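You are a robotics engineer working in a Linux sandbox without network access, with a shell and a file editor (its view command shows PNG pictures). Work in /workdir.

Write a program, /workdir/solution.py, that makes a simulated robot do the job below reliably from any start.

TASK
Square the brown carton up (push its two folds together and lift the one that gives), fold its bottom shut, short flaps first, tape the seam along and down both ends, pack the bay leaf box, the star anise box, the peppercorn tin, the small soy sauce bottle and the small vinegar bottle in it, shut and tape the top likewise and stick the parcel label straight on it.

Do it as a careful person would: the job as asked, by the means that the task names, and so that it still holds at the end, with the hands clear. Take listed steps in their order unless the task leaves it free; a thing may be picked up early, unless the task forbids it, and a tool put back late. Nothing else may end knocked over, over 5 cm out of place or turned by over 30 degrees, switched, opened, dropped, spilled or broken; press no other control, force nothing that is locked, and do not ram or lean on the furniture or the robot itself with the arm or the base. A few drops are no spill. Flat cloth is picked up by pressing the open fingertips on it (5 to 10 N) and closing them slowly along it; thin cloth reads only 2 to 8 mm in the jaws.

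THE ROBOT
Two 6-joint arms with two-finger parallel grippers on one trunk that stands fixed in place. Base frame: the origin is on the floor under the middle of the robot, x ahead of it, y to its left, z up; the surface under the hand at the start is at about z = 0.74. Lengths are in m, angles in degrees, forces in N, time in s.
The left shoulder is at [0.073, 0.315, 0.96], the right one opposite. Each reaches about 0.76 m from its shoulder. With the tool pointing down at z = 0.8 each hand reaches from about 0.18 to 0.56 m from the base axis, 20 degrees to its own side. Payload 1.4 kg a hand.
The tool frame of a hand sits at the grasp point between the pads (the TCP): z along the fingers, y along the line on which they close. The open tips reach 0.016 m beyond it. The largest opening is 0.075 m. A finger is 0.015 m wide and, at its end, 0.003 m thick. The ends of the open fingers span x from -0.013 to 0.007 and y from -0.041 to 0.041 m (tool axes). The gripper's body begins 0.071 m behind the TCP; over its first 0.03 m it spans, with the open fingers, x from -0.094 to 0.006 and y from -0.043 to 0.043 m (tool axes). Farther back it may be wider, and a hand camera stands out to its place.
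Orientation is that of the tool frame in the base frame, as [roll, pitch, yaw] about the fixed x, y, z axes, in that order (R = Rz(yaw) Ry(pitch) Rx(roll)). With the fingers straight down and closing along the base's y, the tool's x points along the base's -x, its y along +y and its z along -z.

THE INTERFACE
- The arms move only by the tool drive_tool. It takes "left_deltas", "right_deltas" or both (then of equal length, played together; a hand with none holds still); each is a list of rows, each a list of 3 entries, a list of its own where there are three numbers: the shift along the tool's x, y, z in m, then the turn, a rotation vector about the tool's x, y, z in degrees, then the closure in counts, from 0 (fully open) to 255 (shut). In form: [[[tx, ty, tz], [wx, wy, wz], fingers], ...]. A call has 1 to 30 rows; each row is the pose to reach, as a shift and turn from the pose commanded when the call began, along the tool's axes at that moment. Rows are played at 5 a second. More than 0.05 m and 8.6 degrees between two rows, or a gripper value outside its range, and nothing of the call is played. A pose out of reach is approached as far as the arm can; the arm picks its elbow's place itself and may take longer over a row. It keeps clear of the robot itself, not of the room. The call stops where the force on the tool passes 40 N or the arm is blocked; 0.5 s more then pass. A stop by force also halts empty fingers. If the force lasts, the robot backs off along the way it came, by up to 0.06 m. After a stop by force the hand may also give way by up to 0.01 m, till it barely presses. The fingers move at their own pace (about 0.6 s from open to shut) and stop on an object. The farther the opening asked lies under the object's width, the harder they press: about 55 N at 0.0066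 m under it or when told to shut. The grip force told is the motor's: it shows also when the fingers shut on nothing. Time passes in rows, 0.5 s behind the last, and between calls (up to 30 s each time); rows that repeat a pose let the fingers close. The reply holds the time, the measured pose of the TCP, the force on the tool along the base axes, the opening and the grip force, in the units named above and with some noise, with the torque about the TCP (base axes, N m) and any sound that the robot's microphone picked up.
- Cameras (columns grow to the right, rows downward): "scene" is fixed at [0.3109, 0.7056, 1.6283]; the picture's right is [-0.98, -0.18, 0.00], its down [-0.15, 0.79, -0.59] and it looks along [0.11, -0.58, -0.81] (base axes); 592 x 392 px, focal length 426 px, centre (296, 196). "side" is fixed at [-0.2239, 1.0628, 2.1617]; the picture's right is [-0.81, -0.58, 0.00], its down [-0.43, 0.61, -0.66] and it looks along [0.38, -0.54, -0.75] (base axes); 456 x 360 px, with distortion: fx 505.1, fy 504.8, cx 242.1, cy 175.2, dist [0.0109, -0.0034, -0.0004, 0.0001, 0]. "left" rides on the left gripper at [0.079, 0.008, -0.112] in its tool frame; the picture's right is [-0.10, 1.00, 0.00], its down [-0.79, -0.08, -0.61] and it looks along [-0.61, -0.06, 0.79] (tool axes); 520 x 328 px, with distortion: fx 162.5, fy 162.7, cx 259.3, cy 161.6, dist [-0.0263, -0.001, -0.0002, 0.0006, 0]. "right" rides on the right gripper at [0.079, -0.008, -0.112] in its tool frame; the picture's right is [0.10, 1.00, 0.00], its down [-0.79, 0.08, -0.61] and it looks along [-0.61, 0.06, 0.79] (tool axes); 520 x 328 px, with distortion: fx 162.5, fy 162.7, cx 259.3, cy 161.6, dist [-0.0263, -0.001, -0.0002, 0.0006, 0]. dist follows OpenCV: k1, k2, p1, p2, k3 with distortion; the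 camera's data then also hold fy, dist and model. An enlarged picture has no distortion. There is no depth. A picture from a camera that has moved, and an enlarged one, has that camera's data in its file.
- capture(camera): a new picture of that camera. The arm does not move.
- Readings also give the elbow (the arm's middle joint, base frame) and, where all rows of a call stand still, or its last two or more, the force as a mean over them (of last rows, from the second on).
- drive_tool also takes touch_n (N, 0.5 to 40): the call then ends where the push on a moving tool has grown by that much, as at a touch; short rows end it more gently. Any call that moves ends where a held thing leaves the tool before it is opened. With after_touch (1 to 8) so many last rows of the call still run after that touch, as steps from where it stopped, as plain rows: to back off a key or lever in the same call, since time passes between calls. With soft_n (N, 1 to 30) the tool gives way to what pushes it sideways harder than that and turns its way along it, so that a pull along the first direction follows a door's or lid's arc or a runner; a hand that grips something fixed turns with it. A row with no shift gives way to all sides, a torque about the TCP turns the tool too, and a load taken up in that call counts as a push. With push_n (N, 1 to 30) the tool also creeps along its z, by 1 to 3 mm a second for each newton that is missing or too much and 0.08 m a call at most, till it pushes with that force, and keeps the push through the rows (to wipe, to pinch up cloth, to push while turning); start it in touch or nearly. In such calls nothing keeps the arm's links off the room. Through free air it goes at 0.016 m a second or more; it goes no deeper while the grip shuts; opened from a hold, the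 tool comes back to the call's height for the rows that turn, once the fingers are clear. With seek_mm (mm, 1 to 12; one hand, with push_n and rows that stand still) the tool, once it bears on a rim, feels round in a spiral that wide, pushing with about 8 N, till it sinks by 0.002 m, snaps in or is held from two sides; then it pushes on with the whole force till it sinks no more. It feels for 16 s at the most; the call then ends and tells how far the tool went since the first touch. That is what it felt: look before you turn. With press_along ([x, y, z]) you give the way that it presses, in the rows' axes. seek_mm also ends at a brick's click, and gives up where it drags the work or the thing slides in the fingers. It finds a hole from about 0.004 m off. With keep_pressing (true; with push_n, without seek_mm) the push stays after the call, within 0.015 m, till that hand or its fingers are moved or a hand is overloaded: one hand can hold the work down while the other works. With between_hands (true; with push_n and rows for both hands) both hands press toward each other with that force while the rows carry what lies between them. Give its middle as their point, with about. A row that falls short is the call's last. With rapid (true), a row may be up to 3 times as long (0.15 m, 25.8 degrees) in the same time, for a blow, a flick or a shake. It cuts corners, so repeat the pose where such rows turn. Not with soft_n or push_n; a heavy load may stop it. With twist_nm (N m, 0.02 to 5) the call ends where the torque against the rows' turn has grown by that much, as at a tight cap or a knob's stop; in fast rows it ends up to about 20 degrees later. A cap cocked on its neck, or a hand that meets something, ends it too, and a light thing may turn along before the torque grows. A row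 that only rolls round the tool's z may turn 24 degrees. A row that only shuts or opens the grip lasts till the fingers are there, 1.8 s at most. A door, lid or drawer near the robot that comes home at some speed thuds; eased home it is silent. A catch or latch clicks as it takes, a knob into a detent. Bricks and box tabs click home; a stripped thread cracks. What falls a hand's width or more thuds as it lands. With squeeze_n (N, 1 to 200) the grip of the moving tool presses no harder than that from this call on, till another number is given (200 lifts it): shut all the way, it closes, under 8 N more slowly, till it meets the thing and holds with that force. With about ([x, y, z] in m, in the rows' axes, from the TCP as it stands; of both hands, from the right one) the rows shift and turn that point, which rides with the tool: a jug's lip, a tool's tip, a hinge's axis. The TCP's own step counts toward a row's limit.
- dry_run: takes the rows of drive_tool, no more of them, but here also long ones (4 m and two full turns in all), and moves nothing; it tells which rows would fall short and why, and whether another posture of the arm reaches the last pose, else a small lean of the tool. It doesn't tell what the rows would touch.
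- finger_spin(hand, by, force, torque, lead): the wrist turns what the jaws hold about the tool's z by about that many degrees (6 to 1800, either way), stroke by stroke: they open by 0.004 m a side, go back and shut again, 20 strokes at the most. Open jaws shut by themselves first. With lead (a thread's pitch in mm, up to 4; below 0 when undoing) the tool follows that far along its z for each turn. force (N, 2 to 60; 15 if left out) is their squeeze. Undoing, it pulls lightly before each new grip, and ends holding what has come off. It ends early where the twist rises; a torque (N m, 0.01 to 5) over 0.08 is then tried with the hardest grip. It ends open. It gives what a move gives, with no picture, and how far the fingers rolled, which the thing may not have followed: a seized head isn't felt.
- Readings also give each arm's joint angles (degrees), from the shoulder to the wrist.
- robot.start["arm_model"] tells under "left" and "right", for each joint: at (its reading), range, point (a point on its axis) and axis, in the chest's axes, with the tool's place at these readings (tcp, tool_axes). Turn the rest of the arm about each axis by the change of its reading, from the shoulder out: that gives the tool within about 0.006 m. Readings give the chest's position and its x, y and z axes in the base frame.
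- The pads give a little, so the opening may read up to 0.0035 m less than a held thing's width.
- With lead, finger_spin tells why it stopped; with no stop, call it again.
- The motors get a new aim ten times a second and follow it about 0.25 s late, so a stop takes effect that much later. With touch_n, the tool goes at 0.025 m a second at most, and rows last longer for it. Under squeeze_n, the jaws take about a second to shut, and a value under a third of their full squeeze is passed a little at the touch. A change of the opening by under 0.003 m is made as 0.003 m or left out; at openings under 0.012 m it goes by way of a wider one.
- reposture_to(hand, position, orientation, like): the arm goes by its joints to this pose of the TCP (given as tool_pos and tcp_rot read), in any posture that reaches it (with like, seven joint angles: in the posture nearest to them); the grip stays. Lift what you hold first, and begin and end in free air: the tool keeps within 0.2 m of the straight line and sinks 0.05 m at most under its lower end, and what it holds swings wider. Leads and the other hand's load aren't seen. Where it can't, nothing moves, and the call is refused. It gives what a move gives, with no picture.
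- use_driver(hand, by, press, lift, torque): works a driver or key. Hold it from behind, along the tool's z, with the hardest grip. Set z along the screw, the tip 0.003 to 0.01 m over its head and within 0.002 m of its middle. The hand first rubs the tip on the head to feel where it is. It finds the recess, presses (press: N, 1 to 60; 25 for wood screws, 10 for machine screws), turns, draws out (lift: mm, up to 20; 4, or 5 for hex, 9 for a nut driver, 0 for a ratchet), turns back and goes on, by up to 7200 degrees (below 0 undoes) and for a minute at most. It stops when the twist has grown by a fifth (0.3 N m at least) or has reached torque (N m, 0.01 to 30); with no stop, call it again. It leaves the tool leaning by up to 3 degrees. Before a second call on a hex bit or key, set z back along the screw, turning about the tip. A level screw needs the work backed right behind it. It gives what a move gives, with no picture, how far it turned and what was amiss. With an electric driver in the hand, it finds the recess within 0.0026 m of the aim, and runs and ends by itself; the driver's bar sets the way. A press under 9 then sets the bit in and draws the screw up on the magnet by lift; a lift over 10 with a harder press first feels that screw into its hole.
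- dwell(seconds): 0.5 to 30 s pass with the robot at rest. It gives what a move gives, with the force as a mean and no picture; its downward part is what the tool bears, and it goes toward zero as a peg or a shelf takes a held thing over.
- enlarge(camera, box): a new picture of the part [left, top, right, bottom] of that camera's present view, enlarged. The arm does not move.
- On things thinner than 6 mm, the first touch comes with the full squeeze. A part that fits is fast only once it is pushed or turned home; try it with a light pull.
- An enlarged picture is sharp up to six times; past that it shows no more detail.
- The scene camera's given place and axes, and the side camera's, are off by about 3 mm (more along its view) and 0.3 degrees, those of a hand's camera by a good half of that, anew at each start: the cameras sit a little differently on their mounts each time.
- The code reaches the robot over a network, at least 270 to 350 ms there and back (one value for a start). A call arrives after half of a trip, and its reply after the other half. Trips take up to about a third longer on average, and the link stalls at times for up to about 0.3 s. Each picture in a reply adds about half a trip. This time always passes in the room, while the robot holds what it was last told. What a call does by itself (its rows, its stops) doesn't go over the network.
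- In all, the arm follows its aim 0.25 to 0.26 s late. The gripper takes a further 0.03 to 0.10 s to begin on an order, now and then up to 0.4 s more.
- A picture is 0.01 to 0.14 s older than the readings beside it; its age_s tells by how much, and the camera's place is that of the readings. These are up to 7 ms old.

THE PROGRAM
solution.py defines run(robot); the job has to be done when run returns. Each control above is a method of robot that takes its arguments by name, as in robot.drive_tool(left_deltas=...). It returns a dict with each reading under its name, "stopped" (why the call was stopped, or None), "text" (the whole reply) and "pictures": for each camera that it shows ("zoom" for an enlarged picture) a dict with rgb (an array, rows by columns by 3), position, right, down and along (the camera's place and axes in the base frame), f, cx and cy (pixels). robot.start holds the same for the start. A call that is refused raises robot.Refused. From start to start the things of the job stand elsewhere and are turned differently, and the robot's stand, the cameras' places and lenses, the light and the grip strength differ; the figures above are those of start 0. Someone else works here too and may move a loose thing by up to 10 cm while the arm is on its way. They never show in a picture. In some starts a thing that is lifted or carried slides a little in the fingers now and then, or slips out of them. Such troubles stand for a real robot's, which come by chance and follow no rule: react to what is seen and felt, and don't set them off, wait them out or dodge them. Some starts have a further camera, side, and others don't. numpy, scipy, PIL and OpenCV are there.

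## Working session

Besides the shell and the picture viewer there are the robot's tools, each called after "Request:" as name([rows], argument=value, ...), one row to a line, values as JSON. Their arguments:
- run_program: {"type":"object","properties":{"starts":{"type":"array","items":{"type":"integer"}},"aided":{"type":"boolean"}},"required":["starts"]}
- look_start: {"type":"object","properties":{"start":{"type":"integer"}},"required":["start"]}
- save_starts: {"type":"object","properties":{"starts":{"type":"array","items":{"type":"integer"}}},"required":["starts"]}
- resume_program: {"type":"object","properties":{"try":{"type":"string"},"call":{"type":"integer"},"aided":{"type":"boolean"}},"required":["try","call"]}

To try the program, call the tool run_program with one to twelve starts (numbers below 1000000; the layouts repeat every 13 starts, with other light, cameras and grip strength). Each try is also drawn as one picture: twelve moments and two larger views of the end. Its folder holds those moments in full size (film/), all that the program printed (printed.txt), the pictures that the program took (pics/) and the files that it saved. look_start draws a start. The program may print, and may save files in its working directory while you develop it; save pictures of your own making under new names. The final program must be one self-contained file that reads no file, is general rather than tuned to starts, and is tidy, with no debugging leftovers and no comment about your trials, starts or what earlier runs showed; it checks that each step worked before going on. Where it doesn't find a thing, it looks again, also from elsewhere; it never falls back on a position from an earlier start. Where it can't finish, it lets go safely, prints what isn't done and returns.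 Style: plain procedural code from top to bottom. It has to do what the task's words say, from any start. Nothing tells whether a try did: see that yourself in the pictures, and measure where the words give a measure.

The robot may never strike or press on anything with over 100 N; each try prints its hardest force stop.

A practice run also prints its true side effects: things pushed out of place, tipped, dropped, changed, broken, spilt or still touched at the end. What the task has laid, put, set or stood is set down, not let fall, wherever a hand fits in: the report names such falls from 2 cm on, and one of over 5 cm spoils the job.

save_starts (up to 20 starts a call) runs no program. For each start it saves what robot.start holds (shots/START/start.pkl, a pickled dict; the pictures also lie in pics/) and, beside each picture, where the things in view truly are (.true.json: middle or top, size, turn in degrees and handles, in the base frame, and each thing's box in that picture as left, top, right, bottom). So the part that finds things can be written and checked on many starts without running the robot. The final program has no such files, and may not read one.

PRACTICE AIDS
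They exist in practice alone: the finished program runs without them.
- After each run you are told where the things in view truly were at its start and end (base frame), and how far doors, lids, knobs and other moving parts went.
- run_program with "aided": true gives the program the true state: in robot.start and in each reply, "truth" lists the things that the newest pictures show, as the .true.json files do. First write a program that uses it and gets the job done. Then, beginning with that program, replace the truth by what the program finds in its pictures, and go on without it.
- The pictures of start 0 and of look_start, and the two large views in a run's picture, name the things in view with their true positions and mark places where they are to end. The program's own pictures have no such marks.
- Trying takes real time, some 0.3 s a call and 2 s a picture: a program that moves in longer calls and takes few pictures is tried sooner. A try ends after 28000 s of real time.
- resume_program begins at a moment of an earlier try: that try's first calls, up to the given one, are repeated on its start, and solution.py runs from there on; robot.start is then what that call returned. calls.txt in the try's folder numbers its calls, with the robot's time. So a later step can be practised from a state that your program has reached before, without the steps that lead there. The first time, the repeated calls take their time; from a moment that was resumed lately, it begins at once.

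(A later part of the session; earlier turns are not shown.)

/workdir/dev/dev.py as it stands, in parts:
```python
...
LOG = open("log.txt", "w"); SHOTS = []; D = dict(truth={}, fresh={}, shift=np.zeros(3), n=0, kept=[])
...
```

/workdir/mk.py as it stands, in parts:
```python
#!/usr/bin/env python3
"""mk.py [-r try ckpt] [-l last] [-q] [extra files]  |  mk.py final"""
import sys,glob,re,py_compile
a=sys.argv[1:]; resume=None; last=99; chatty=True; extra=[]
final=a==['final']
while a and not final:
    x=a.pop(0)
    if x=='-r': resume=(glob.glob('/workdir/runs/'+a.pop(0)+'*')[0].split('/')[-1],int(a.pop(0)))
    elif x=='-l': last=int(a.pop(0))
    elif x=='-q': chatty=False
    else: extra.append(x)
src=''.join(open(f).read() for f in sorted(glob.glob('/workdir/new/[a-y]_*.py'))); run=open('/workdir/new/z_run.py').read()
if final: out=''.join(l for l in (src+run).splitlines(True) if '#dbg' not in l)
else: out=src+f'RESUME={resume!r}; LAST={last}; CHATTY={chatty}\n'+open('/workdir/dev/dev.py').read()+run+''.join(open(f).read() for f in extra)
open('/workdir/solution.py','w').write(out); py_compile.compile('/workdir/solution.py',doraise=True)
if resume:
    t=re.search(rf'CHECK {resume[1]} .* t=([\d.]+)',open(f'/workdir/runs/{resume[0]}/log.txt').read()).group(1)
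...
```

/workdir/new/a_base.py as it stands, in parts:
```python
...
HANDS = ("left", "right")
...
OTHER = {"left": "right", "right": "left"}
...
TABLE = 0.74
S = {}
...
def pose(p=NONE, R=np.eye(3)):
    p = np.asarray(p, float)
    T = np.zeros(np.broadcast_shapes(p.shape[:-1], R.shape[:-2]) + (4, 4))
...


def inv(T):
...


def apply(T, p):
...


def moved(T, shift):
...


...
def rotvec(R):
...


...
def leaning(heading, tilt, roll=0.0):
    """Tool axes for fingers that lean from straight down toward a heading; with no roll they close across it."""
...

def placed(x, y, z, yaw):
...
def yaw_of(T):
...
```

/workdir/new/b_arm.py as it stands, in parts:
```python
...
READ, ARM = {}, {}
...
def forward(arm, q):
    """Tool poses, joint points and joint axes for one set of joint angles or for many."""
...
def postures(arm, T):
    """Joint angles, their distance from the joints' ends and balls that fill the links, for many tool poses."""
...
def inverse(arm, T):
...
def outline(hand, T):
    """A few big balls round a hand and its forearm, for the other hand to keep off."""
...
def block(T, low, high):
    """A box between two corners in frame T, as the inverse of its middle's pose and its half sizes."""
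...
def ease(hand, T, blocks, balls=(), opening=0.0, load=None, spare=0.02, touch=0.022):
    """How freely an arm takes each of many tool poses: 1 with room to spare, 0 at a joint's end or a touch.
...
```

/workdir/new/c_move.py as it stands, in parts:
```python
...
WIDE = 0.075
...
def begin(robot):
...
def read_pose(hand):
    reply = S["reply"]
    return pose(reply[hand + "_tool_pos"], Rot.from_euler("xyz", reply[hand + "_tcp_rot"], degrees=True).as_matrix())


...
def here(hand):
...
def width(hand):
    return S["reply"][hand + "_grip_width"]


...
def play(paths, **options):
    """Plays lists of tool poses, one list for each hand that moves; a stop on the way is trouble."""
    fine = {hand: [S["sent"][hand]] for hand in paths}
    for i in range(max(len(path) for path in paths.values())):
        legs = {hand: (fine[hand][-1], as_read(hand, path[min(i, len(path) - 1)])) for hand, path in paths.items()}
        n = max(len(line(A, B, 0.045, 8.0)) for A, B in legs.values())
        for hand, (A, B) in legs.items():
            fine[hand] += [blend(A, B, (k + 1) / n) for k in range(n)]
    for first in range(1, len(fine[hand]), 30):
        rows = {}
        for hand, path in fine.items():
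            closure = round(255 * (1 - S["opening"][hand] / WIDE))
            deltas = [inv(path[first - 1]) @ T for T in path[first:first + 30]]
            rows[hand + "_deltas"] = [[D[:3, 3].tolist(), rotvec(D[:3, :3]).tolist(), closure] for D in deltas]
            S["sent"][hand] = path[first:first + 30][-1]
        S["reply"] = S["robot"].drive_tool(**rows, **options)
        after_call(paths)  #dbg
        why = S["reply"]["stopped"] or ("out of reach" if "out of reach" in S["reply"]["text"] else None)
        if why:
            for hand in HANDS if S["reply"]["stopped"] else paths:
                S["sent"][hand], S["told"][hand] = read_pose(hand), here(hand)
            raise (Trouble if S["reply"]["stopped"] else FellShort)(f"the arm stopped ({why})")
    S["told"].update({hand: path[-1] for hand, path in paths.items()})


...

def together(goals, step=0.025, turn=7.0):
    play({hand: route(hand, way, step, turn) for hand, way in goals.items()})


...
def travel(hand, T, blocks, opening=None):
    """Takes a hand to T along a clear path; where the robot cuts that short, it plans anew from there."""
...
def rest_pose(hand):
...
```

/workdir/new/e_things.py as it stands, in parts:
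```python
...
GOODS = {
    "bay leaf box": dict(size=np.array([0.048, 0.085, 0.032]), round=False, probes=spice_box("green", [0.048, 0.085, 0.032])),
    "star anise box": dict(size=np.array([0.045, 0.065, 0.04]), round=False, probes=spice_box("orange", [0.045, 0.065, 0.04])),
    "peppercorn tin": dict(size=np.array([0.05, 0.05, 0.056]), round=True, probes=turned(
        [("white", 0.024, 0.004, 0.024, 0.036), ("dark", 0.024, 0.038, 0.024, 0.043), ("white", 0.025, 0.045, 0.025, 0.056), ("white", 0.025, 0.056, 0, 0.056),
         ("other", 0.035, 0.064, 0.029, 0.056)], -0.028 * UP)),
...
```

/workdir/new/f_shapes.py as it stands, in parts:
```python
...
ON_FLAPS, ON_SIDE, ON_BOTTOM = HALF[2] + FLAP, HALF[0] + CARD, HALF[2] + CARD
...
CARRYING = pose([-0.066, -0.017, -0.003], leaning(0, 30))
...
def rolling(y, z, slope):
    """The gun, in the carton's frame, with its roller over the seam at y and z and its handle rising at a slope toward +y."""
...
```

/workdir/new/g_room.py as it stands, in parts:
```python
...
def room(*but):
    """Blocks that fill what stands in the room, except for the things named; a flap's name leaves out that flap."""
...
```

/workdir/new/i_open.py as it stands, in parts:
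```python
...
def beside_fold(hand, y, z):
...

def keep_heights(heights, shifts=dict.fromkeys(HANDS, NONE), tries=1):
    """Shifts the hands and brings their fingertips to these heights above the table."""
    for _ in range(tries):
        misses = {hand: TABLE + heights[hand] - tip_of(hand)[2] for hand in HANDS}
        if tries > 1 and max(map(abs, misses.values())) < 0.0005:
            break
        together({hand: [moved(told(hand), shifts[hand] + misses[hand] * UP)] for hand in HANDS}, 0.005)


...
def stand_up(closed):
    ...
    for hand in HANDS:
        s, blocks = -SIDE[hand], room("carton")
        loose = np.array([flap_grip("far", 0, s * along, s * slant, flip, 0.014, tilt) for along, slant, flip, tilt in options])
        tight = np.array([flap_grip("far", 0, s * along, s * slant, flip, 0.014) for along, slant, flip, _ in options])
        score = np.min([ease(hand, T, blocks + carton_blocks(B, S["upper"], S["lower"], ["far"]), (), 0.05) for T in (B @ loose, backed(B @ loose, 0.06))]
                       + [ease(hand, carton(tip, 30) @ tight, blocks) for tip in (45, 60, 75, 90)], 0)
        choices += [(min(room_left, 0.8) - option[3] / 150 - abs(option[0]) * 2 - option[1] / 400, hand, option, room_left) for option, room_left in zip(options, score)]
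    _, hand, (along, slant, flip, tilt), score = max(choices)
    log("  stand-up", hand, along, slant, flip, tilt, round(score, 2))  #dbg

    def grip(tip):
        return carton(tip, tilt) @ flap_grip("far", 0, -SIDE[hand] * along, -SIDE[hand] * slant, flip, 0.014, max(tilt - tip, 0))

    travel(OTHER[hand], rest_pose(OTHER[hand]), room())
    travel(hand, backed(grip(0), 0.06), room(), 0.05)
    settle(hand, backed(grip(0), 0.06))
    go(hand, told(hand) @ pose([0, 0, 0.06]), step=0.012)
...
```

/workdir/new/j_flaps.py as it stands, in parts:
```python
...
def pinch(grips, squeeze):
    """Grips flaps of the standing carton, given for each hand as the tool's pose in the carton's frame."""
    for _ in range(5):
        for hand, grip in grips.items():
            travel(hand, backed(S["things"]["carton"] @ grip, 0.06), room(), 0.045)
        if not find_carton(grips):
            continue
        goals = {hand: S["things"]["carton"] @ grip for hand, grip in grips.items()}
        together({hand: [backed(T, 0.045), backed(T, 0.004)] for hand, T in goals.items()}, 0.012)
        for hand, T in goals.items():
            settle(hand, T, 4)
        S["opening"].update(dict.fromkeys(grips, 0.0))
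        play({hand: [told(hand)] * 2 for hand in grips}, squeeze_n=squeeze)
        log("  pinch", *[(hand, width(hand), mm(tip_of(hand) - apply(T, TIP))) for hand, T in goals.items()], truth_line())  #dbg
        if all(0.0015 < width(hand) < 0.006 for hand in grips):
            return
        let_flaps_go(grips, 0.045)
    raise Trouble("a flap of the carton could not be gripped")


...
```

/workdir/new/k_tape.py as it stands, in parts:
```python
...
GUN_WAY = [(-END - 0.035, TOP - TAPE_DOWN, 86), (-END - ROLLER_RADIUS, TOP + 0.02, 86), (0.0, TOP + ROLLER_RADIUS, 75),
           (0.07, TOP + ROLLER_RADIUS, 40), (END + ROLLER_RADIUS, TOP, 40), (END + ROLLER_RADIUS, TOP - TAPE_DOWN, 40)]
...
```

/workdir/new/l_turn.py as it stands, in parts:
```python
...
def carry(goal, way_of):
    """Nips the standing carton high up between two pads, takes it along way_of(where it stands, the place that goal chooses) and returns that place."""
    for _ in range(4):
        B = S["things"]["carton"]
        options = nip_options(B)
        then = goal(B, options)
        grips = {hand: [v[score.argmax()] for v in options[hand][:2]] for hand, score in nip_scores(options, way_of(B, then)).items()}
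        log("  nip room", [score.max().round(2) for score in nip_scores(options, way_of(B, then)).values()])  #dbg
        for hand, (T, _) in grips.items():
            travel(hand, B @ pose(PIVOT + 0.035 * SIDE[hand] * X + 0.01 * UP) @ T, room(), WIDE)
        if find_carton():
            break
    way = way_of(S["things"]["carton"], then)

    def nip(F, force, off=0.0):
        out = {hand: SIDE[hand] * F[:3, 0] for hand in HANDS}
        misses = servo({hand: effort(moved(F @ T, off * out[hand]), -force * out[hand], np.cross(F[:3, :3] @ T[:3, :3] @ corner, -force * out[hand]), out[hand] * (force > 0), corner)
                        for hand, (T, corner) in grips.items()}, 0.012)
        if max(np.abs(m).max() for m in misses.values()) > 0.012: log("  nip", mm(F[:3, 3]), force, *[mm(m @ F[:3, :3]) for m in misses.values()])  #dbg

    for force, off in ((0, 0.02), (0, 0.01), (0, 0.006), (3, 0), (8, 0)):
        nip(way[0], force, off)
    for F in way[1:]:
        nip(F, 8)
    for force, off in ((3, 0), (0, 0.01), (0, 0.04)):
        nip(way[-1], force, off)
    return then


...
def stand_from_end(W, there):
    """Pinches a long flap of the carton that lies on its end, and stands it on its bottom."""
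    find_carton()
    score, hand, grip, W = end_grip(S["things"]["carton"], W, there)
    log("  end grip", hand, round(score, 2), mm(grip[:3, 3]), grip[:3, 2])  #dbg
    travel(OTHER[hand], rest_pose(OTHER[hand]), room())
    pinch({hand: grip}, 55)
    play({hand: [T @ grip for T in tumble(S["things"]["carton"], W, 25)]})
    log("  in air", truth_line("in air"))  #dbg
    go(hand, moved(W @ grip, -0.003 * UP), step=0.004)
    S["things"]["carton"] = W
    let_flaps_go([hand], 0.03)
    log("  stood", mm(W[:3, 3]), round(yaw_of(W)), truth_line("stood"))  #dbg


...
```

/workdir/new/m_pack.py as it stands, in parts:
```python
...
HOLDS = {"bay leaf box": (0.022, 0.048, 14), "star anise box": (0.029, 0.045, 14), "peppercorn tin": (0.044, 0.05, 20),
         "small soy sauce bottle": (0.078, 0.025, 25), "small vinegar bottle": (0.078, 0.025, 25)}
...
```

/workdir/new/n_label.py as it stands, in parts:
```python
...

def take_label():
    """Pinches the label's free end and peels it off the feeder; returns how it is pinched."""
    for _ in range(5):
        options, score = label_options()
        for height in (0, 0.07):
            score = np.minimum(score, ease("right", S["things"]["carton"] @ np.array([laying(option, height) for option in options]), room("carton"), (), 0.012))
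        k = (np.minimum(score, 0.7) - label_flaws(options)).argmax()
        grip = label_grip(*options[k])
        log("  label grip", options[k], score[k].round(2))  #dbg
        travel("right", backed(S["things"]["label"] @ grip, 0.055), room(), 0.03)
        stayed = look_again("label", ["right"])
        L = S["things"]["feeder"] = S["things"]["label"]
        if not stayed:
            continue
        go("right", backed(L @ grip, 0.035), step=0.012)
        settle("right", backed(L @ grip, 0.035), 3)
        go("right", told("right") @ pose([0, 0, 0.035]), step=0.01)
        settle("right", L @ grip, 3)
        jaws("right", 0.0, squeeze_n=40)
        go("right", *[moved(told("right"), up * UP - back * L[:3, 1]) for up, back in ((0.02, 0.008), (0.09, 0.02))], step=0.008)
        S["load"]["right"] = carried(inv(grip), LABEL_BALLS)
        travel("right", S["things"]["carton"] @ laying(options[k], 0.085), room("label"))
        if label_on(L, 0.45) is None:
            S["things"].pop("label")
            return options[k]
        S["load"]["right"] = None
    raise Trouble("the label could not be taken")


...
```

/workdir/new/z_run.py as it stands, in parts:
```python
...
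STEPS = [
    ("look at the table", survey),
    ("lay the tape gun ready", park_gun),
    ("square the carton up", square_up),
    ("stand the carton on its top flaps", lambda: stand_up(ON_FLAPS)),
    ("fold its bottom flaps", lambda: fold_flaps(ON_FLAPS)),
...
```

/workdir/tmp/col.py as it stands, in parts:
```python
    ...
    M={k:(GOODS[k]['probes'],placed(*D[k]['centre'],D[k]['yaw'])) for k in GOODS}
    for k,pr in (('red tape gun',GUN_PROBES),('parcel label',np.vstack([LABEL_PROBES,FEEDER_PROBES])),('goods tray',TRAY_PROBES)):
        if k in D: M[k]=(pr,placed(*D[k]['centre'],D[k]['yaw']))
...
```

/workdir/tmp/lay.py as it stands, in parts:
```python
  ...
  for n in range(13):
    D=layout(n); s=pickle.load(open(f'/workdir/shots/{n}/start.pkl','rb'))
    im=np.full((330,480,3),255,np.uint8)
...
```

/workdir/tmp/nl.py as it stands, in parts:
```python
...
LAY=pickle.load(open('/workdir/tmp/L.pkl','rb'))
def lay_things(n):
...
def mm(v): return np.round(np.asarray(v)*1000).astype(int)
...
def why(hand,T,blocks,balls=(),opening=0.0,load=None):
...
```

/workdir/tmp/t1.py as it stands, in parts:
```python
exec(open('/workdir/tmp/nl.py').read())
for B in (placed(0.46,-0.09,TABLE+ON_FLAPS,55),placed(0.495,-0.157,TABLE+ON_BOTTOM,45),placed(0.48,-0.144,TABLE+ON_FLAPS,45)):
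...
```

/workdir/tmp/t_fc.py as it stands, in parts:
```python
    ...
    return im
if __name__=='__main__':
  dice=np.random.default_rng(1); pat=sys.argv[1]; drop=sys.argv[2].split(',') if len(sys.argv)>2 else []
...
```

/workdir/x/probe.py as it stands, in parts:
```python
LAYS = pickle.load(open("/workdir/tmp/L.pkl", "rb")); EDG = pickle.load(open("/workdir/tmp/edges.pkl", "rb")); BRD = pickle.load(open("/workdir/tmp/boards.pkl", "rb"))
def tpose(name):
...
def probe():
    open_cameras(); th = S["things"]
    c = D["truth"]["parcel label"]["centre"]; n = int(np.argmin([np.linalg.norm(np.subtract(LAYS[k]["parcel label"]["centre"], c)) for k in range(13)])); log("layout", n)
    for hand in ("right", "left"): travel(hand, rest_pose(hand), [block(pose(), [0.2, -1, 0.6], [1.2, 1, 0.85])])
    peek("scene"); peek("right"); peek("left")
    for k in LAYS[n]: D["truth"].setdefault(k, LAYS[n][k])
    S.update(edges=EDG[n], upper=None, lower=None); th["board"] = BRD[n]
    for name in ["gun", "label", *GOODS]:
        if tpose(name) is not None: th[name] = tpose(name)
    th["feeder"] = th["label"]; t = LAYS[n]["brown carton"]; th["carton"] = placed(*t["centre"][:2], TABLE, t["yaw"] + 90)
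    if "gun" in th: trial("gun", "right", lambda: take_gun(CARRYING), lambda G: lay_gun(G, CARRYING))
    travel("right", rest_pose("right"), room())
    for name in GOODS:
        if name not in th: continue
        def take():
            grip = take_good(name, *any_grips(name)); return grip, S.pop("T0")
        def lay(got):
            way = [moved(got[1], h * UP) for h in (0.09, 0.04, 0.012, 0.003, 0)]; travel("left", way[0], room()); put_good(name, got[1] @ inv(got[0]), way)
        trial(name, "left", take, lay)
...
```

```bash
cd /workdir
cat > tmp/fake.py <<'E'
"""Kinematic run of the whole program: fake.py [-v] layouts..."""
import sys,traceback
exec(open('/workdir/tmp/nl.py').read())
exec(open('/workdir/new/z_run.py').read())
EDGES=pickle.load(open('/workdir/tmp/edges.pkl','rb'))
V='-v' in sys.argv; LOG=[]; D={'recent':{}}
def log(*a):
    s=" ".join(" ".join(str(x) for x in a).split()).replace("[ ","[")
    if V or s.startswith(('place','parking','stand-up','nip room','end grip','take','staging','label grip','dab','travel','carry')): LOG.append(s)
truth_line=said=true_roller=true_miss=lambda *a,**k:''
shot=keep=after_call=carton_seen=after_look=lambda *a,**k:None
pushing=lambda hand,T,*a:T
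glance=lambda *a,**k:[]
bare_spots=lambda *a:0
solve_flaws=lambda *a:1
def fit_carton(p,before,u,l): return before,0.0,True
def search(name,*a,**k): return S['things'][name],True
def label_on(T,least=0.25): return None if least>0.4 else T
def goods_inside(*a): return True
def break_fold(ground,height,force):
    together({"left":[beside_fold("left",0.116,0.002)],"right":[beside_fold("right",-0.255,0.011)]},0.008); return "open",here('left'),here('right')
class Fake:
    Refused=KeyError
    def __init__(s,n):
        s.start=pickle.load(open(f'/workdir/shots/{n}/start.pkl','rb')); s.r=dict(s.start,stopped=None,text='',time_s=0); s.calls=0; s.worst={}
        s.T={h:pose(s.r[h+'_tool_pos'],Rot.from_euler('xyz',s.r[h+'_tcp_rot'],degrees=True).as_matrix()) for h in HANDS}
    def dwell(s,seconds): s.r['time_s']+=seconds+0.35; s.calls+=1; return dict(s.r)
    def drive_tool(s,**k):
        st=[f.name for f in traceback.extract_stack()]; who=[x for x in st if x not in ('drive_tool','play','go','together','servo','settle','jaws','<lambda>','keep_heights','nip')]; who='/'.join(who[-2:] if who[-1] in('travel','pinch','let_flaps_go') else who[-1:])
        P={}
        for h in HANDS:
            rows=k.get(h+'_deltas')
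            if not rows: continue
            P[h]=np.array([s.T[h]@pose(r[0],Rot.from_rotvec(r[1],degrees=True).as_matrix()) for r in rows]); s.T[h]=P[h][-1]; n=len(rows)
            s.r[h+'_tool_pos']=s.T[h][:3,3]; s.r[h+'_tcp_rot']=Rot.from_matrix(s.T[h][:3,:3]).as_euler('xyz',degrees=True)
            w=WIDE*(1-rows[-1][2]/255)
            if 'squeeze_n' in k and w==0:
                f=sys._getframe()
                while f.f_code.co_name not in('take_gun','take_good','pinch','stand_up','take_label'): f=f.f_back
                w={'take_gun':0.0217,'take_label':0}.get(f.f_code.co_name,0.0028) if f.f_code.co_name!='take_good' else HOLDS[f.f_locals['name']][1]
            elif w==0 and 'travel' not in st[-3:] or w==0 and S['load'][h] is not None: w=s.r[h+'_grip_width']
            s.r[h+'_grip_width']=w
        if 'edges' in S:
            but=['carton']*('travel' not in st)+['gun']*('take_gun' in st or 'lay_gun' in st)+['label']*('take_label' in st)
            f=sys._getframe()
            while f:
                if f.f_code.co_name in('take_good','put_good'): but.append(f.f_locals['name'])
                f=f.f_back
            if 'put_good' in st and 'entry' not in st: but+=list(GOODS) if S['upper'] and np.linalg.norm(s.T['left'][:2,3]-S['things']['carton'][:2,3])<0.12 else []
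            bl=room(*but)[1:]
            for h,T in P.items():
                w=s.r[h+'_grip_width']; o=OTHER[h]
                for i in range(0,len(T),2) if o in P else [None]:
                    TT=T if i is None else T[i:i+1]; balls=outline(o,s.T[o] if i is None else P[o][i])
                    e=ease(h,TT,bl,balls,w,None,0.02,0.0); j=e.argmin()
                    if e[j]<s.worst.get(who,(0.3,))[0]: s.worst[who]=(round(float(e[j]),2),h,why(h,TT[j],bl,balls,w).replace('  ',' '))
        s.r['time_s']+=0.2*n+0.85; s.calls+=1; return dict(s.r)
def fake_survey(n):
    TH=lay_things(n); TH['feeder']=TH['label']; S['things'].update(TH); S.update(edges=EDGES[n],upper=None,lower=None,survey=(0,0),whole={})
    t=LAY[n].get('goods tray'); g=[TH[k] for k in GOODS if k in TH]
    S['things']['tray']=placed(*t['centre'][:2],0.752,t['yaw']) if t else placed(*np.mean([x[:2,3] for x in g],0),0.752,yaw_of(g[0]))
    for h in HANDS: travel(h,rest_pose(h),[block(pose(),[0.2,-1,0.6],[1.2,1,0.85])])
if __name__=='__main__':
  for n in [int(a) for a in sys.argv[1:] if a!='-v']:
    S.clear(); R=Fake(n); begin(R); print('== layout',n,[k for k in GOODS if k not in LAY[n]] or '')
    for i,(what,step) in enumerate(STEPS):
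        LOG.clear(); R.worst={}; t0,c0,p0=R.r['time_s'],R.calls,time.process_time()
        try: fake_survey(n) if i==0 else step()
        except Exception as e: print('  CRASH',i,repr(e),traceback.format_exc().split('\n')[-8:-2]); break
        finally:
            import re
            low=[l for l in LOG if V or l.startswith(('staging','travel')) or any(float(x)<0.45 for x in re.findall(r'(?:score |room \[(?:np.float\d+\()?|\), np.float\d+\(|grip \w+ |stand-up.* |dab \w+ \d+ |label grip .*\] )(-?\d\.\d+)',l))]
            if low or R.worst or V: print(f' {i} t={R.r["time_s"]-t0:.0f} n={R.calls-c0} cpu={time.process_time()-p0:.0f}',' | '.join(low))
            for k,v in R.worst.items(): print('     !',k,*v)
E
(python3 tmp/fake.py 0 1 2 3 4 5 6 > tmp/f0.txt 2>&1 &  python3 tmp/fake.py 7 8 9 10 11 12 > tmp/f1.txt 2>&1; wait); cat tmp/f0.txt tmp/f1.txt | cut -c1-230 | head -120
```

```text
== layout 0 
 3 t=29 n=11 cpu=4 stand-up right -0.03 45 1 30 0.22
     ! stand_up/travel 0.22 right q=[ 56. 11. 161. -61. 97. 115.] room=3 block25:14@[ -8 -31 -86] block15:22@[ -9 -27 14] block12:26@[-76 -38 -62]
     ! stand_up -0.18 right q=[ 5. 58. 28. 87. 45. 90.] room=-2 block13:170@link5 block0:183@link1 block3:251@[-80 -31 -86]
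 4 t=147 n=59 cpu=12 travel right room 0.13
     ! pinch/travel -0.02 right q=[ 5. 57. 30. 87. 46. 87.] room=-0 block12:5@[-76 -36 -62] block15:6@[ -9 -24 14] block14:79@[-76 -36 -62]
 5 t=147 n=78 cpu=5 
     ! roll_to 0.14 right q=[ 79.  4. 117. -23. 131. -45.] room=47 block11:3@link2 ball11:29@[-76 24 -62] ball15:57@[-38 -18 -19]
 6 t=116 n=63 cpu=12 travel right room -0.09
     ! pinch/travel -0.53 right q=[ 19. -9. 153. -25. 116.  8.] room=22 block18:-11@[-28 32 -41] block12:1@[-47 31 -29] block17:35@[-9 24 14]
 7 t=286 n=154 cpu=12 staging [332 400] | staging [332 400] | staging [357 -100]
== layout 1 
 2 t=148 n=13 cpu=1 
     ! feel_table -0.9 left q=[-8. 60. 89. 21. 47. 1.] room=45 block8:-18@[-80 31 -86] block12:30@link1 block11:33@link1
     ! break_fold -0.79 left q=[-8. 59. 89. 22. 47. 1.] room=45 block8:-16@[-80 31 -86] block12:36@link1 block11:37@link1
     ! square_up -0.3 left q=[-9. 58. 89. 24. 36. 2.] room=34 block8:-6@[-80 31 -86] block12:29@link1 block11:38@link1
 3 t=33 n=12 cpu=5 
     ! stand_up/travel 0.12 left q=[ -2. -1. 159. -40. 29. -90.] room=16 block15:2@[ 3 -27 14] block9:19@[ 0 -31 -11] block14:67@[ 3 27 14]
 5 t=148 n=79 cpu=6 
     ! roll_to 0.3 right q=[ 77. -6. 127. -23. 129. -45.] room=48 block11:6@link2 ball11:48@[-66 22 -51] ball14:60@[ -9 -13 14]
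 6 t=122 n=64 cpu=10 
     ! pinch/travel -0.55 right q=[ 27. -4. 147. -25. 115. 25.] room=28 block12:-11@[-28 32 -41] block18:9@[ 3 -24 14] block17:30@[ -9 -24 14]
 7 t=235 n=136 cpu=8 staging [330 450] | staging [330 425]
== layout 2 
 2 t=148 n=13 cpu=1 travel left room 0.15
     ! feel_table -1.15 left q=[-8. 59. 91. 20. 47. 1.] room=45 block9:-23@[-80 31 -86] block10:-15@[ -8 31 -86] block12:7@link1
     ! break_fold -1.26 left q=[-8. 58. 91. 21. 47. 1.] room=45 block9:-25@[-80 31 -86] block10:-13@[ -8 31 -86] block12:14@link1
     ! square_up -0.85 left q=[-11. 56. 89. 28. 35. -0.] room=33 block10:-17@[ -8 31 -86] block9:3@[-66 11 -51] block12:18@link0
 3 t=35 n=13 cpu=4 
     ! stand_up/travel -0.0 left q=[-13. 53. 84. 35. 35. -6.] room=33 block22:-0@[ -5 38 -62] block21:7@[-38 32 -19] block8:17@[ 3 -27 14]
 6 t=109 n=57 cpu=12 travel right room -0.05
     ! pinch/travel -0.35 right q=[ 26. -13. 150. -22. 125. 21.] room=25 block18:-7@[ -1 30 -24] block12:-2@[ -1 30 -24] block17:33@[-9 24 14]
 7 t=248 n=137 cpu=8 staging [378 450] | staging [378 425]
== layout 3 
 1 t=26 n=11 cpu=2 travel right room 0.09
     ! take_gun/travel -0.38 right q=[ 30. -1. 142. 13. 104. 26.] room=33 block11:-8@[ 85  0 -119] block4:81@[-19 -34  3] block3:89@[-19 -34  3]
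     ! take_gun -0.01 right q=[ 29.  2. 142.  9. 104. 25.] room=33 block10:-0@[ 85  0 -119] block4:72@[-19 -34  3] block3:79@[-19 -34  3]
 2 t=151 n=14 cpu=1 
     ! feel_table 0.04 left q=[-26. 53. 106. 29. 47. -24.] room=45 block10:1@link1 block9:15@[-80 31 -86] block12:44@link1
     ! square_up -0.03 left q=[-27. 53. 102. 41. 37. -29.] room=35 block10:-1@link1 block9:18@[-80 31 -86] block12:41@link1
 3 t=35 n=13 cpu=4 stand-up right 0 60 -1 40 0.28
     ! stand_up -0.76 right q=[ 5. 63. 19. 86. 30. -90.] room=-11 block0:126@[ 3 -17 14] block3:148@[ 85  0 -119] block13:162@link5
 4 t=145 n=59 cpu=13 place [0.465 -0.035] 45 score 0.2 | travel right room -0.4
     ! pinch/travel -0.43 right q=[ 6. 57. 24. 86. 34. -86.] room=-6 block15:-0@[ 2 26 1] block12:36@[ -4 34 -49] block14:71@[ 3 24 14]
 5 t=152 n=80 cpu=6 
     ! roll_to -0.8 right q=[ 84. 17. 102. -19. 136. -44.] room=42 block11:-16@link2 ball11:9@[-76 -24 -62] ball16:57@[-66 -22 -51]
     ! lay_strip -0.53 right q=[ 83. 14. 85.  2. 134. -33.] room=44 block11:-11@link2 ball13:71@[-76 24 -62] ball14:74@[-80 31 -86]
 6 t=114 n=63 cpu=16 place [0.44 0.19] 120 score 0.42 | place [0.415 0.165] 130 score 0.44 | travel left room 0.13 | travel right room -0.12
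     ! stand_from_end -0.09 right q=[ 57.  9. 122. 10. 119. 31.] room=53 block13:-2@[ 85  0 -119] block14:102@link8 ball2:214@link1
     ! pinch/travel -1.54 left q=[ 53. 28. 76. 72. 120. 82.] room=16 ball5:-26@link1 ball4:21@link1 block9:31@[ 3 24 14]
 7 t=244 n=136 cpu=9 staging [288 450] | staging [313 400]
 8 t=164 n=73 cpu=8 place [0.503 -0.097] 10 score 0.4 | place [0.54 -0.16] 45 score 0.16
 12 t=25 n=11 cpu=2 travel right room 0.16
     ! lay_gun -0.26 right q=[ 29.  0. 142. 11. 104. 26.] room=33 block4:-5@[ 85  0 -119] block3:85@[-19 -34  3] block5:161@[ 85  0 -119]
== layout 4 
 1 t=22 n=10 cpu=5 
     ! take_gun/travel -1.47 right q=[ -5. -15. 154. 11. 86. -7.] room=21 block11:-29@[ 85  0 -119] block4:88@[-19 -34  3] block3:94@[-19 -34  3]
     ! take_gun -1.09 right q=[ -5. -10. 154.  6. 86. -7.] room=21 block10:-22@[ 85  0 -119] block4:81@[-19 -34  3] block3:84@[-28 -35 -8]
 3 t=32 n=13 cpu=4 stand-up right 0 60 -1 40 0.1
     ! stand_up/travel 0.16 right q=[ 57. -8. 166. -49. 78. -58.] room=9 block25:3@[-40 38 -62] block15:18@[ 3 27 14] block12:50@[ -2 34 -37]
     ! stand_up -0.83 right q=[ 3. 63. 18. 87. 30. -93.] room=-12 block0:94@[ 85  0 -119] block13:161@link5 block3:190@[ 85  0 -119]
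 4 t=146 n=59 cpu=15 place [0.465 -0.01 ] 45 score 0.35 | travel right room -0.43
     ! pinch/travel -0.49 right q=[ 4. 58. 23. 87. 31. -85.] room=-7 block15:5@[ 2 26 1] block12:36@[ -4 34 -49] block14:75@[ 3 24 14]
 5 t=150 n=80 cpu=6 
     ! roll_to -0.6 right q=[ 84. 27. 104. -32. 137. -44.] room=41 block11:-12@link2 ball11:46@[-80 -31 -86] block10:46@[ 85  0 -119]
     ! lay_strip -0.48 right q=[ 83. 19. 78.  4. 134. -33.] room=44 block11:-10@link2 ball13:47@[-76 24 -62] ball14:51@[-80 31 -86]
     ! lay_gun/travel 0.18 right q=[ 81. 20. 76.  5. 133. -31.] room=45 block23:4@link8 ball9:46@[-66 22 -51] ball13:51@[-80 31 -86]
 6 t=122 n=63 cpu=8 
     ! pinch/travel 0.21 right q=[ 6. 31. 89. 60. 50. 78.] room=28 block15:4@[ -9 -24 14] block12:25@[-76 -36 -62] ball2:79@[ 85  0 -119]
 7 t=244 n=137 cpu=7 staging [282 425] | staging [282 475]
 8 t=164 n=73 cpu=8 place [0.465 -0.135] 45 score 0.18
     ! fold_flaps/let_flaps_go 0.25 left q=[ 44. 28. 150. -81. 82. 45.] room=7 block8:5@link3 block9:126@link5 ball2:270@[ 3 -14 14]
 9 t=153 n=79 cpu=6 
     ! roll_to -0.78 right q=[ 82.  4. 137. -41. 134. -44.] room=38 block6:-16@link2 block5:43@[ 85  0 -119] ball11:74@[-76 -24 -62]
     ! lay_strip -0.44 right q=[ 81. -7. 124. -17. 132. -34.] room=46 block6:-9@link2 block5:112@[ 85  0 -119] ball2:168@[-9 13 14]
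     ! lay_gun/travel 0.13 right q=[ 77. -6. 121. -16. 130. -32.] room=48 block18:3@link2 block17:121@[ 85  0 -119] ball2:165@[-9 13 14]
 11 t=108 n=61 cpu=2 
     ! take_label 0.3 right q=[ 8. 40. 149. -60. 154. -55.] room=24 block3:6@[-28  5 -8] block7:39@[ 85  0 -119] block5:75@[ 3 2 14]
 12 t=25 n=11 cpu=5 travel right room 0.13
     ! lay_gun -1.34 right q=[ -5. -13. 154.  9. 86. -7.] room=21 block4:-27@[ 85  0 -119] block3:90@[-19 -34  3] block5:191@link5
     ! return_gun/travel -0.41 right q=[ -4. -9. 149. 11. 87. -8.] room=26 block19:-8@[ 85  0 -119] block4:42@[ 3 32 14] block5:54@[ -9 -32 14]
== layout 5 
 1 t=23 n=10 cpu=8 travel right room -0.06
     ! take_gun/travel -1.79 right q=[-15. -33. 163. 20. 86. -6.] room=12 block11:-36@[ 85  0 -119] block5:103@[ 3 32 14] block4:161@[-38 -37 -19]
     ! take_gun -3.27 right q=[-14. -15. 165. -1. 87. -5.] room=10 block10:-65@[ 85  0 -119] block4:130@[-57 -40 -40] block3:143@[-57 -40 -40]
     ! lay_gun/travel -1.39 right q=[-14. -12. 157.  3. 86. -5.] room=18 block11:-28@[ 85  0 -119] block5:110@[ 3 13 14] block4:119@[-28 -16 -8]
 2 t=148 n=13 cpu=1 travel left room 0.08
     ! feel_table -1.44 left q=[ 6. 48. 117. -1. 49.  9.] room=47 block10:-29@[ -44  0 -115] block9:30@[-80 31 -86] block12:35@link1
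     ! break_fold -1.21 left q=[ 7. 47. 117. -0. 49. 10.] room=47 block10:-24@[-80 31 -86] block9:30@[-80 31 -86] block12:42@link1
     ! square_up -1.16 left q=[ 5. 46. 118. -2. 37. 12.] room=35 block10:-23@[-80 31 -86] block9:31@[-80 31 -86] block12:36@link1
 3 t=32 n=13 cpu=4 stand-up left 0 60 1 40 0.23
     ! stand_up/travel -0.13 left q=[ 0. 38. 114. 13. 36.  4.] room=34 block22:-3@[ -4 36 -49] block8:16@[ 3 -27 14] block21:38@[-66 36 -51]
 5 t=152 n=79 cpu=5 
     ! roll_to 0.07 right q=[ 81. -10. 130. -21. 134. -44.] room=44 block11:1@link2 ball11:65@[-66 22 -51] ball14:69@[ -9 -13 14]
 6 t=110 n=58 cpu=8 place [0.415 -0.06 ] 70 score -1.33 | place [0.415 -0.135] 50 score 0.34
 8 t=164 n=72 cpu=8 place [0.465 -0.16 ] 45 score 0.33
 9 t=152 n=79 cpu=6 
     ! roll_to -0.09 right q=[ 81. 11. 148. -60. 134. -44.] room=27 block5:-2@[ 85  0 -119] block6:2@link2 ball11:116@[-76 -24 -62]
 12 t=28 n=11 cpu=9 travel right room -0.05
     ! lay_gun/travel -2.28 right q=[-14. -13. 159.  4. 87. -5.] room=16 block16:-46@[ 85  0 -119] block3:137@[-47 -19 -29] block13:146@[-57 21 -40]
     ! lay_gun -3.27 right q=[-14. -14. 166. -1. 87. -5.] room=9 block4:-65@[ 85  0 -119] block3:142@[-57 -40 -40] block5:184@link5
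     ! return_gun/travel -1.4 right q=[-14. -27. 160. 22. 88. -7.] room=15 block19:-28@[ 85  0 -119] block4:40@[ 3 32 14] block5:68@[ -9 -32 14]
== layout 6 
 1 t=20 n=10 cpu=2 travel right room 0.05
     ! take_gun/travel -0.81 right q=[ -9. -11. 151. 10. 87. -6.] room=24 block11:-16@[ 85  0 -119] block5:85@[ 3 32 14] block3:103@[-19 -34  3]
     ! take_gun -0.43 right q=[ -9. -6. 151.  5. 87. -6.] room=24 block10:-9@[ 85  0 -119] block3:95@[-28 -35 -8] block4:110@[-28 -35 -8]
 3 t=28 n=11 cpu=5 stand-up right -0.03 45 1 30 0.23 | travel right room 0.14
     ! stand_up/travel 0.23 right q=[ 46.  2. 172. -63. 85. 110.] room=3 block25:6@[ -8 -31 -86] block15:22@[ -9 -27 14] block12:26@[-76 -38 -62]
     ! stand_up -0.19 right q=[ 5. 58. 27. 87. 45. 90.] room=-3 block0:141@[-76 28 -62] block13:169@link5 block3:279@[-80 -31 -86]
 4 t=147 n=59 cpu=11 place [0.465 -0.16 ] 45 score 0.28 | travel right room 0.03
     ! pinch/travel 0.02 right q=[ 5. 56. 30. 87. 46. 87.] room=0 block12:4@[-76 -36 -62] block15:5@[ -9 -24 14] block14:79@[-76 -36 -62]
 5 t=151 n=79 cpu=4 
     ! roll_to 0.02 right q=[ 81. -2. 141. -40. 134. -44.] room=34 block11:0@link2 block10:46@[ 85  0 -119] ball11:91@[-76 -24 -62]
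 6 t=108 n=56 cpu=7 place [0.465 0.19 ] 120 score 0.23
     ! pinch/travel 0.21 right q=[ 6. 31. 89. 60. 50. 78.] room=28 block15:4@[ -9 -24 14] block12:25@[-76 -36 -62] ball2:79@[ 85  0 -119]
 7 t=251 n=139 cpu=7 staging [357 450] | staging [282 425]
 8 t=158 n=69 cpu=7 place [0.465 -0.16 ] 45 score 0.28
 9 t=152 n=79 cpu=5 
     ! roll_to -0.13 right q=[ 81. 13. 148. -63. 134. -44.] room=25 block5:-3@[ 85  0 -119] block6:1@link2 ball5:117@[ 3 -13 14]
     ! lay_strip 0.27 right q=[ 79.  1. 147. -47. 130. -34.] room=28 block5:5@[ 85  0 -119] block6:14@link2 ball2:214@[-47 19 -29]
```

```bash
cd /workdir; cat tmp/f1.txt | sed 's/ block[0-9]*:[0-9]\{2,3\}@[^b]*$//; s/room=//' | cut -c1-150 | grep -v "^ *! .* 0\.[12]" | head -90; python3 - <<'E'
exec(open('/workdir/tmp/nl.py').read())
E=pickle.load(open('/workdir/tmp/edges.pkl','rb'))
for n in range(13):
    T=lay_things(n); print(n,'edge',np.round(E[n],2),'carton',mm(T['carton'][:2,3]),round(yaw_of(T['carton'])),'gun',mm(T['gun'][:2,3]),round(yaw_of(T['gun'])),'label',mm(T['label'][:2,3]),'board',mm(T['board'][:2,3]), 'nearest good y', mm(min(apply(inv(T['carton']),T[k][:3,3])[1] for k in GOODS)))
E
```

```text
== layout 7 
 1 t=25 n=11 cpu=4 
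     ! take_gun/travel -1.79 right q=[ -2. -18. 156. 12. 89. -2.] 19 block11:-36@[ 85  0 -119] block5:101@[ 3 32 14]
     ! take_gun -1.56 right q=[ -2. -13. 156.  7. 89. -2.] 19 block10:-31@[ 85  0 -119] block3:97@[-28 -35 -8]
 2 t=152 n=14 cpu=1 
     ! feel_table -1.21 left q=[ -2. 44. 128. -7. 48.  7.] 46 block8:-24@[-80 31 -86] block11:24@link1
     ! break_fold -0.87 left q=[ -2. 43. 129. -6. 49.  8.] 46 block8:-17@[-80 31 -86] block11:28@link1
     ! square_up -0.39 left q=[ -4. 42. 129. -6. 36. 10.] 34 block8:-8@[-44 31 -86] block11:35@link1
 3 t=33 n=13 cpu=4 stand-up right 0 60 -1 40 0.06
     ! stand_up/travel 0.03 right q=[ 62. -6. 164. -50. 87. -55.] 11 block25:1@[-40 38 -62] block15:18@[ 3 27 14]
     ! stand_up -0.78 right q=[ 3. 63. 19. 86. 30. -93.] -11 block0:102@[ 85  0 -119] block13:161@link5
 4 t=146 n=59 cpu=14 place [0.465 -0.01 ] 45 score 0.34 | travel right room -0.42
     ! pinch/travel -0.44 right q=[ 4. 57. 24. 87. 31. -85.] -6 block15:4@[ 2 26 1] block12:36@[ -4 34 -49]
 5 t=153 n=80 cpu=6 
     ! roll_to -0.62 right q=[ 84. 26. 103. -29. 137. -44.] 41 block11:-12@link2 ball11:35@[-80 -31 -86]
     ! lay_strip -0.5 right q=[ 84. 20. 77.  4. 134. -33.] 44 block11:-10@link2 ball13:46@[-76 24 -62] ball14:50@[-80 31 -86]
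 6 t=106 n=57 cpu=11 place [0.44 0.14] 30 score -3.14 | travel left room 0.1 | travel right room -0.15
     ! pinch/travel -0.82 left q=[ 40.  6. 105. 58. 118. 67.] 30 ball5:-11@link1 block9:31@[ 3 -24 14] ball4:32@link1
 7 t=230 n=123 cpu=10 staging [282 525]
 8 t=165 n=72 cpu=7 place [0.478 0.053] 45 score 0.05
 9 t=152 n=79 cpu=10 
     ! roll_to -0.55 right q=[ 84. 47. 88. -37. 136. -44.] 42 block6:-11@link5 block5:6@[ -8 31 -86] ball11:87@link1
     ! lay_strip -1.21 right q=[ 83. 35. 72. -6. 134. -33.] 42 ball2:-19@[-9 13 14] block6:-4@link9 ball3:15@[-38 18 -19]
     ! lay_gun/travel -0.72 right q=[ 81. 34. 72. -5. 134. -32.] 42 ball2:-9@[-9 13 14] block18:5@link9 ball3:14@[-47 19 -29]
 12 t=27 n=11 cpu=6 
     ! lay_gun -1.81 right q=[ -2. -16. 156. 10. 89. -2.] 19 block4:-36@[ 85  0 -119] block3:103@[-28 -35 -8]
     ! return_gun/travel -1.0 right q=[ -2. -14. 154.  8. 89. -2.] 21 block19:-20@[ 85  0 -119] block4:43@[ 3 32 14]
== layout 8 
 1 t=24 n=10 cpu=4 
     ! take_gun/travel -1.44 right q=[ 43.  4. 136. 20. 113. 46.] 39 block11:-29@[ 85  0 -119] block5:83@[ 3 32 14]
     ! take_gun -1.07 right q=[ 42.  7. 137. 16. 112. 45.] 38 block10:-21@[ 85  0 -119] block3:97@[-28 -35 -8]
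 3 t=32 n=13 cpu=4 
     ! stand_up -0.0 right q=[ 6. 54. 30. 87. 30. -87.] -0 block0:146@[ 3 -17 14] block3:172@[ 85  0 -119]
 4 t=146 n=59 cpu=9 place [0.478 -0.135] 45 score 0.44 | travel right room 0.11
 5 t=146 n=78 cpu=4 
     ! roll_to -0.36 right q=[ 80. -4. 125. -23. 132. -45.] 46 block11:-7@link2 ball11:50@[-66 22 -51] ball14:63@[ -9 -13 14]
     ! lay_strip 0.0 right q=[ 78. -8. 108. -0. 129. -34.] 49 block11:0@link2 ball9:168@[-66 22 -51] ball13:171@[-76 24 -62]
 6 t=108 n=59 cpu=16 place [0.44 0.14] 120 score 0.42 | place [0.465 -0.135] 50 score 0.39 | travel left room 0.18 | travel right room -0.05
     ! stand_from_end 0.03 right q=[ 57. 13. 117. 15. 124. 39.] 54 block13:1@[ 85  0 -119] block14:98@link8 ball2:196@link1
     ! pinch/travel -1.35 left q=[ 50. 20. 88. 67. 119. 78.] 21 ball5:-22@link1 ball4:24@link1
 7 t=255 n=140 cpu=8 staging [301 400] | staging [301 400]
 8 t=165 n=73 cpu=5 place [0.49 -0.11] 10 score 0.33 | place [0.465 -0.11 ] 45 score 0.16
 9 t=150 n=79 cpu=6 
     ! roll_to -0.89 right q=[ 83.  9. 131. -40. 135. -44.] 43 block6:-18@link2 ball11:40@[ -9 -13 14]
     ! lay_strip -0.62 right q=[ 81. -1. 119. -17. 132. -33.] 46 block6:-12@link2 block5:112@[ 85  0 -119] ball2:144@[-9 13 14]
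 11 t=111 n=61 cpu=2 
     ! take_label -0.2 right q=[-30. 36. 110. 55. 44. -28.] 33 block3:-4@[-28 -20 -8] block7:34@[ 85  0 -119]
 12 t=26 n=11 cpu=5 
     ! lay_gun -1.32 right q=[ 43.  5. 137. 18. 112. 46.] 38 block4:-26@[ 85  0 -119] block3:102@[-19 -34  3]
     ! return_gun/travel -0.53 right q=[ 39.  6. 135. 19. 111. 47.] 40 block19:-11@[ 85  0 -119] block4:39@[ 3 -32 14]
== layout 9 
 2 t=148 n=13 cpu=1 
     ! feel_table -0.89 left q=[ 6. 53. 107. -3. 52. 21.] 50 block9:-18@[-80 31 -86] block8:34@[-76 13 -62]
     ! break_fold -0.82 left q=[ 7. 52. 107. -2. 52. 22.] 50 block9:-16@[-80 31 -86] block8:34@[-76 13 -62]
     ! square_up -0.69 left q=[ 5. 51. 109. -9. 41. 27.] 39 block9:-14@[-80 31 -86] block8:35@[-76 13 -62]
 3 t=33 n=13 cpu=3 
 5 t=152 n=79 cpu=5 
 6 t=107 n=56 cpu=9 place [0.54 0.015] 110 score -0.05 | travel right room -0.04
     ! pinch/travel -0.53 right q=[ 28. -5. 148. -24. 117. 27.] 27 block12:-11@[-28 32 -41] block18:8@[ -1 -30 -24]
 7 t=247 n=136 cpu=8 staging [378 425] | staging [378 400]
== layout 10 
 1 t=24 n=11 cpu=4 
     ! take_gun/travel -1.43 right q=[ -4. -15. 154. 11. 88. -3.] 21 block11:-29@[ 85  0 -119] block5:103@[ 3 32 14]
     ! take_gun -1.06 right q=[ -3. -10. 154.  6. 88. -3.] 21 block10:-21@[ 85  0 -119] block4:99@[-28 -35 -8]
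 2 t=153 n=14 cpu=1 
     ! feel_table/travel 0.09 left q=[ -2. 29. 125. 11. 49.  9.] 47 block11:2@[ 0  6 -11] block13:26@[ -8 31 -86]
     ! feel_table -1.53 left q=[ -2. 46. 124. -6. 49.  9.] 47 block9:-31@[-80 31 -86] block10:-19@[ -8 -10 -86] block12:-8@[ -44  0 -170]
     ! break_fold -1.26 left q=[ -1. 44. 125. -5. 49. 10.] 47 block9:-25@[-80 31 -86] block10:-19@[ -8 -10 -86] block12:-3@[ -44  0 -170]
     ! square_up -0.95 left q=[ -3. 43. 125. -6. 37. 12.] 35 block10:-19@[ -8 10 -86] block9:-14@[-80 31 -86] block12:-3@[ -44  0 -143]
 3 t=30 n=12 cpu=3 stand-up right -0.03 45 1 30 0.21 | travel left room 0.19
     ! stand_up -0.17 right q=[ 5. 58. 28. 87. 45. 90.] -2 block0:157@[-66 26 -51] block13:170@link5
 4 t=147 n=59 cpu=14 travel right room 0.13
     ! pinch/travel -0.01 right q=[ 5. 57. 30. 87. 46. 87.] -0 block12:5@[-76 -36 -62] block15:5@[ -9 -24 14]
 5 t=154 n=79 cpu=6 
     ! roll_to 0.07 right q=[ 81. -2. 141. -40. 134. -44.] 34 block11:1@link2 block10:46@[ 85  0 -119] ball11:91@[-76 -24 -62]
 6 t=106 n=52 cpu=7 place [0.415 -0.06 ] 70 score -0.81
 12 t=25 n=11 cpu=6 travel right room 0.18
     ! lay_gun -1.31 right q=[ -4. -13. 154.  9. 88. -3.] 21 block4:-26@[ 85  0 -119] block3:109@[-28 -35 -8]
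     ! return_gun/travel -0.34 right q=[ -3. -9. 150. 10. 88. -4.] 25 block19:-7@[ 85  0 -119] block4:42@[ 3 32 14]
== layout 11 
 2 t=148 n=13 cpu=1 
     ! feel_table -0.9 left q=[-16. 55. 100. 23. 47. -10.] 45 block12:-18@link0 block10:23@link1
     ! break_fold -0.58 left q=[-16. 53. 101. 23. 47. -10.] 45 block12:-12@[ -44  0 -143] block10:29@link1
     ! square_up -0.69 left q=[-17. 54. 98. 30. 35. -12.] 33 block12:-14@[ -44  0 -143] block10:28@link1
 3 t=33 n=13 cpu=4 stand-up left 0 60 1 40 0.34
     ! stand_up/travel 0.07 left q=[-21. 48. 91. 45. 35. -20.] 33 block24:1@[ -8 31 -86] block8:18@[ 3 -27 14]
 5 t=149 n=79 cpu=7 
     ! roll_to -0.49 right q=[ 84. 29. 101. -31. 126. -46.] 52 block11:-10@link9 ball11:49@[-80 -31 -86]
     ! lay_strip -0.27 right q=[ 83. 22. 74.  3. 124. -35.] 44 block11:-5@link8 ball13:26@[-76 24 -62] ball3:33@[-9 13 14]
     ! lay_gun/travel 0.09 right q=[ 81. 22. 73.  4. 124. -32.] 43 block23:2@link8 ball9:28@[-47 19 -29] ball13:32@[-76 24 -62]
0 edge [ 0.27 -0.69] carton [419  47] -1 gun [ 469 -287] -4 label [ 461 -459] board [676 -49] nearest good y 262
1 edge [ 0.27 -0.65] carton [515 101] 0 gun [ 462 -250] 9 label [ 494 -410] board [663   5] nearest good y 251
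2 edge [ 0.32 -0.62] carton [510 100] 0 gun [ 530 -259] 0 label [ 477 -403] board [722 -27] nearest good y 227
3 edge [ 0.23 -0.53] carton [409 200] 0 gun [ 430 -160] 0 label [ 444 -310] board [613  90] nearest good y 267
4 edge [ 0.22 -0.69] carton [389  51] 3 gun [ 407 -294] 3 label [ 423 -459] board [620 -45] nearest good y 204
5 edge [ 0.22 -0.71] carton [398   0] -8 gun [ 350 -342] -8 label [ 444 -510] board [ 617 -105] nearest good y 246
6 edge [ 0.22 -0.73] carton [407  -1] 2 gun [ 422 -321] -2 label [ 418 -510] board [613 -88] nearest good y 261
7 edge [ 0.22 -0.7 ] carton [388  51] -1 gun [ 399 -290] 0 label [ 421 -468] board [624   3] nearest good y 224
8 edge [ 0.22 -0.54] carton [409 200] 0 gun [ 409 -120] -7 label [ 389 -308] board [604  98] nearest good y 252
9 edge [ 0.32 -0.73] carton [487  -4] 2 gun [ 508 -345] 4 label [ 496 -502] board [ 686 -175] nearest good y 206
10 edge [ 0.22 -0.6 ] carton [409  50] 0 gun [ 409 -295] 0 label [ 445 -462] board [602  41] nearest good y 183
11 edge [ 0.26 -0.59] carton [460 150] 0 gun [ 452 -180] -1 label [ 484 -368] board [650  34] nearest good y 279
12 edge [ 0.27 -0.68] carton [505  56] -11 gun [ 451 -284] -5 label [ 494 -460] board [646 -15] nearest good y 264
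```

```bash
cd /workdir; cat > x/dry.py <<'E'
def dry():
    import re
    travel("right", rest_pose("right"), [block(pose(), [0.2, -1, 0.6], [1.2, 1, 0.85])])
    rng = np.random.default_rng(1); arm = READ["right"]; out = []; A = S["sent"]["right"]; qa = inverse(arm, A)
    while len(out) < 170:
        k = len(out) % 5
        if k < 3:
            B = placed(0.56, rng.uniform(-0.2, 0.08), TABLE + rng.choice([ON_FLAPS, ON_BOTTOM]), rng.uniform(10, 75))
            T = B @ rolling(*GUN_WAY[rng.integers(2, 6)]) @ pose([-0.066, -0.017, -0.003], leaning(0, rng.uniform(-10, 30), 180))
        elif k == 3: T = pose([0.45, rng.uniform(-0.4, 0.05), 0.768], leaning(rng.uniform(-30, 30), rng.uniform(0, 40), rng.choice([0, 180])))
        else: T = pose([0.42, rng.uniform(-0.3, 0.15), rng.uniform(0.8, 0.92)], leaning(rng.uniform(0, 90), rng.uniform(40, 85), rng.uniform(-180, 180)))
        if ease("right", T[None], [])[0] < 0.4: continue
        qb = inverse(arm, T); P = [forward(arm, qa + s * (qb - qa))[0] for s in (0.25, 0.5, 0.75, 1)] + [moved(T, -0.008 * i * X) for i in range(1, 27)]
        P = np.array(P); ok = postures(arm, P)[1] > 2
        if ease("right", P[:4], []).min() < 0.3: continue
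        P = P[:np.argmin(ok) if not ok.all() else 30]
        if len(P) < 8 or ease("right", P, []).min() > 0.3: continue
        rows = [[D_[:3, 3].tolist(), rotvec(D_[:3, :3]).tolist(), 180] for D_ in inv(A) @ P]
        try: text = S["robot"].dry_run(right_deltas=rows)["text"]
        except S["robot"].Refused as e: text = "REFUSED " + str(e)
        out.append((k, P, text))
        if len(out) < 4: log(text[:700])
    pickle.dump(out, open("dry.pkl", "wb"))
STEPS[:] = [("dry", dry)]
def checkpoint(n): log("end", S["reply"]["time_s"])
E
./mk.py -q x/dry.py
```

```text
(no output)
```

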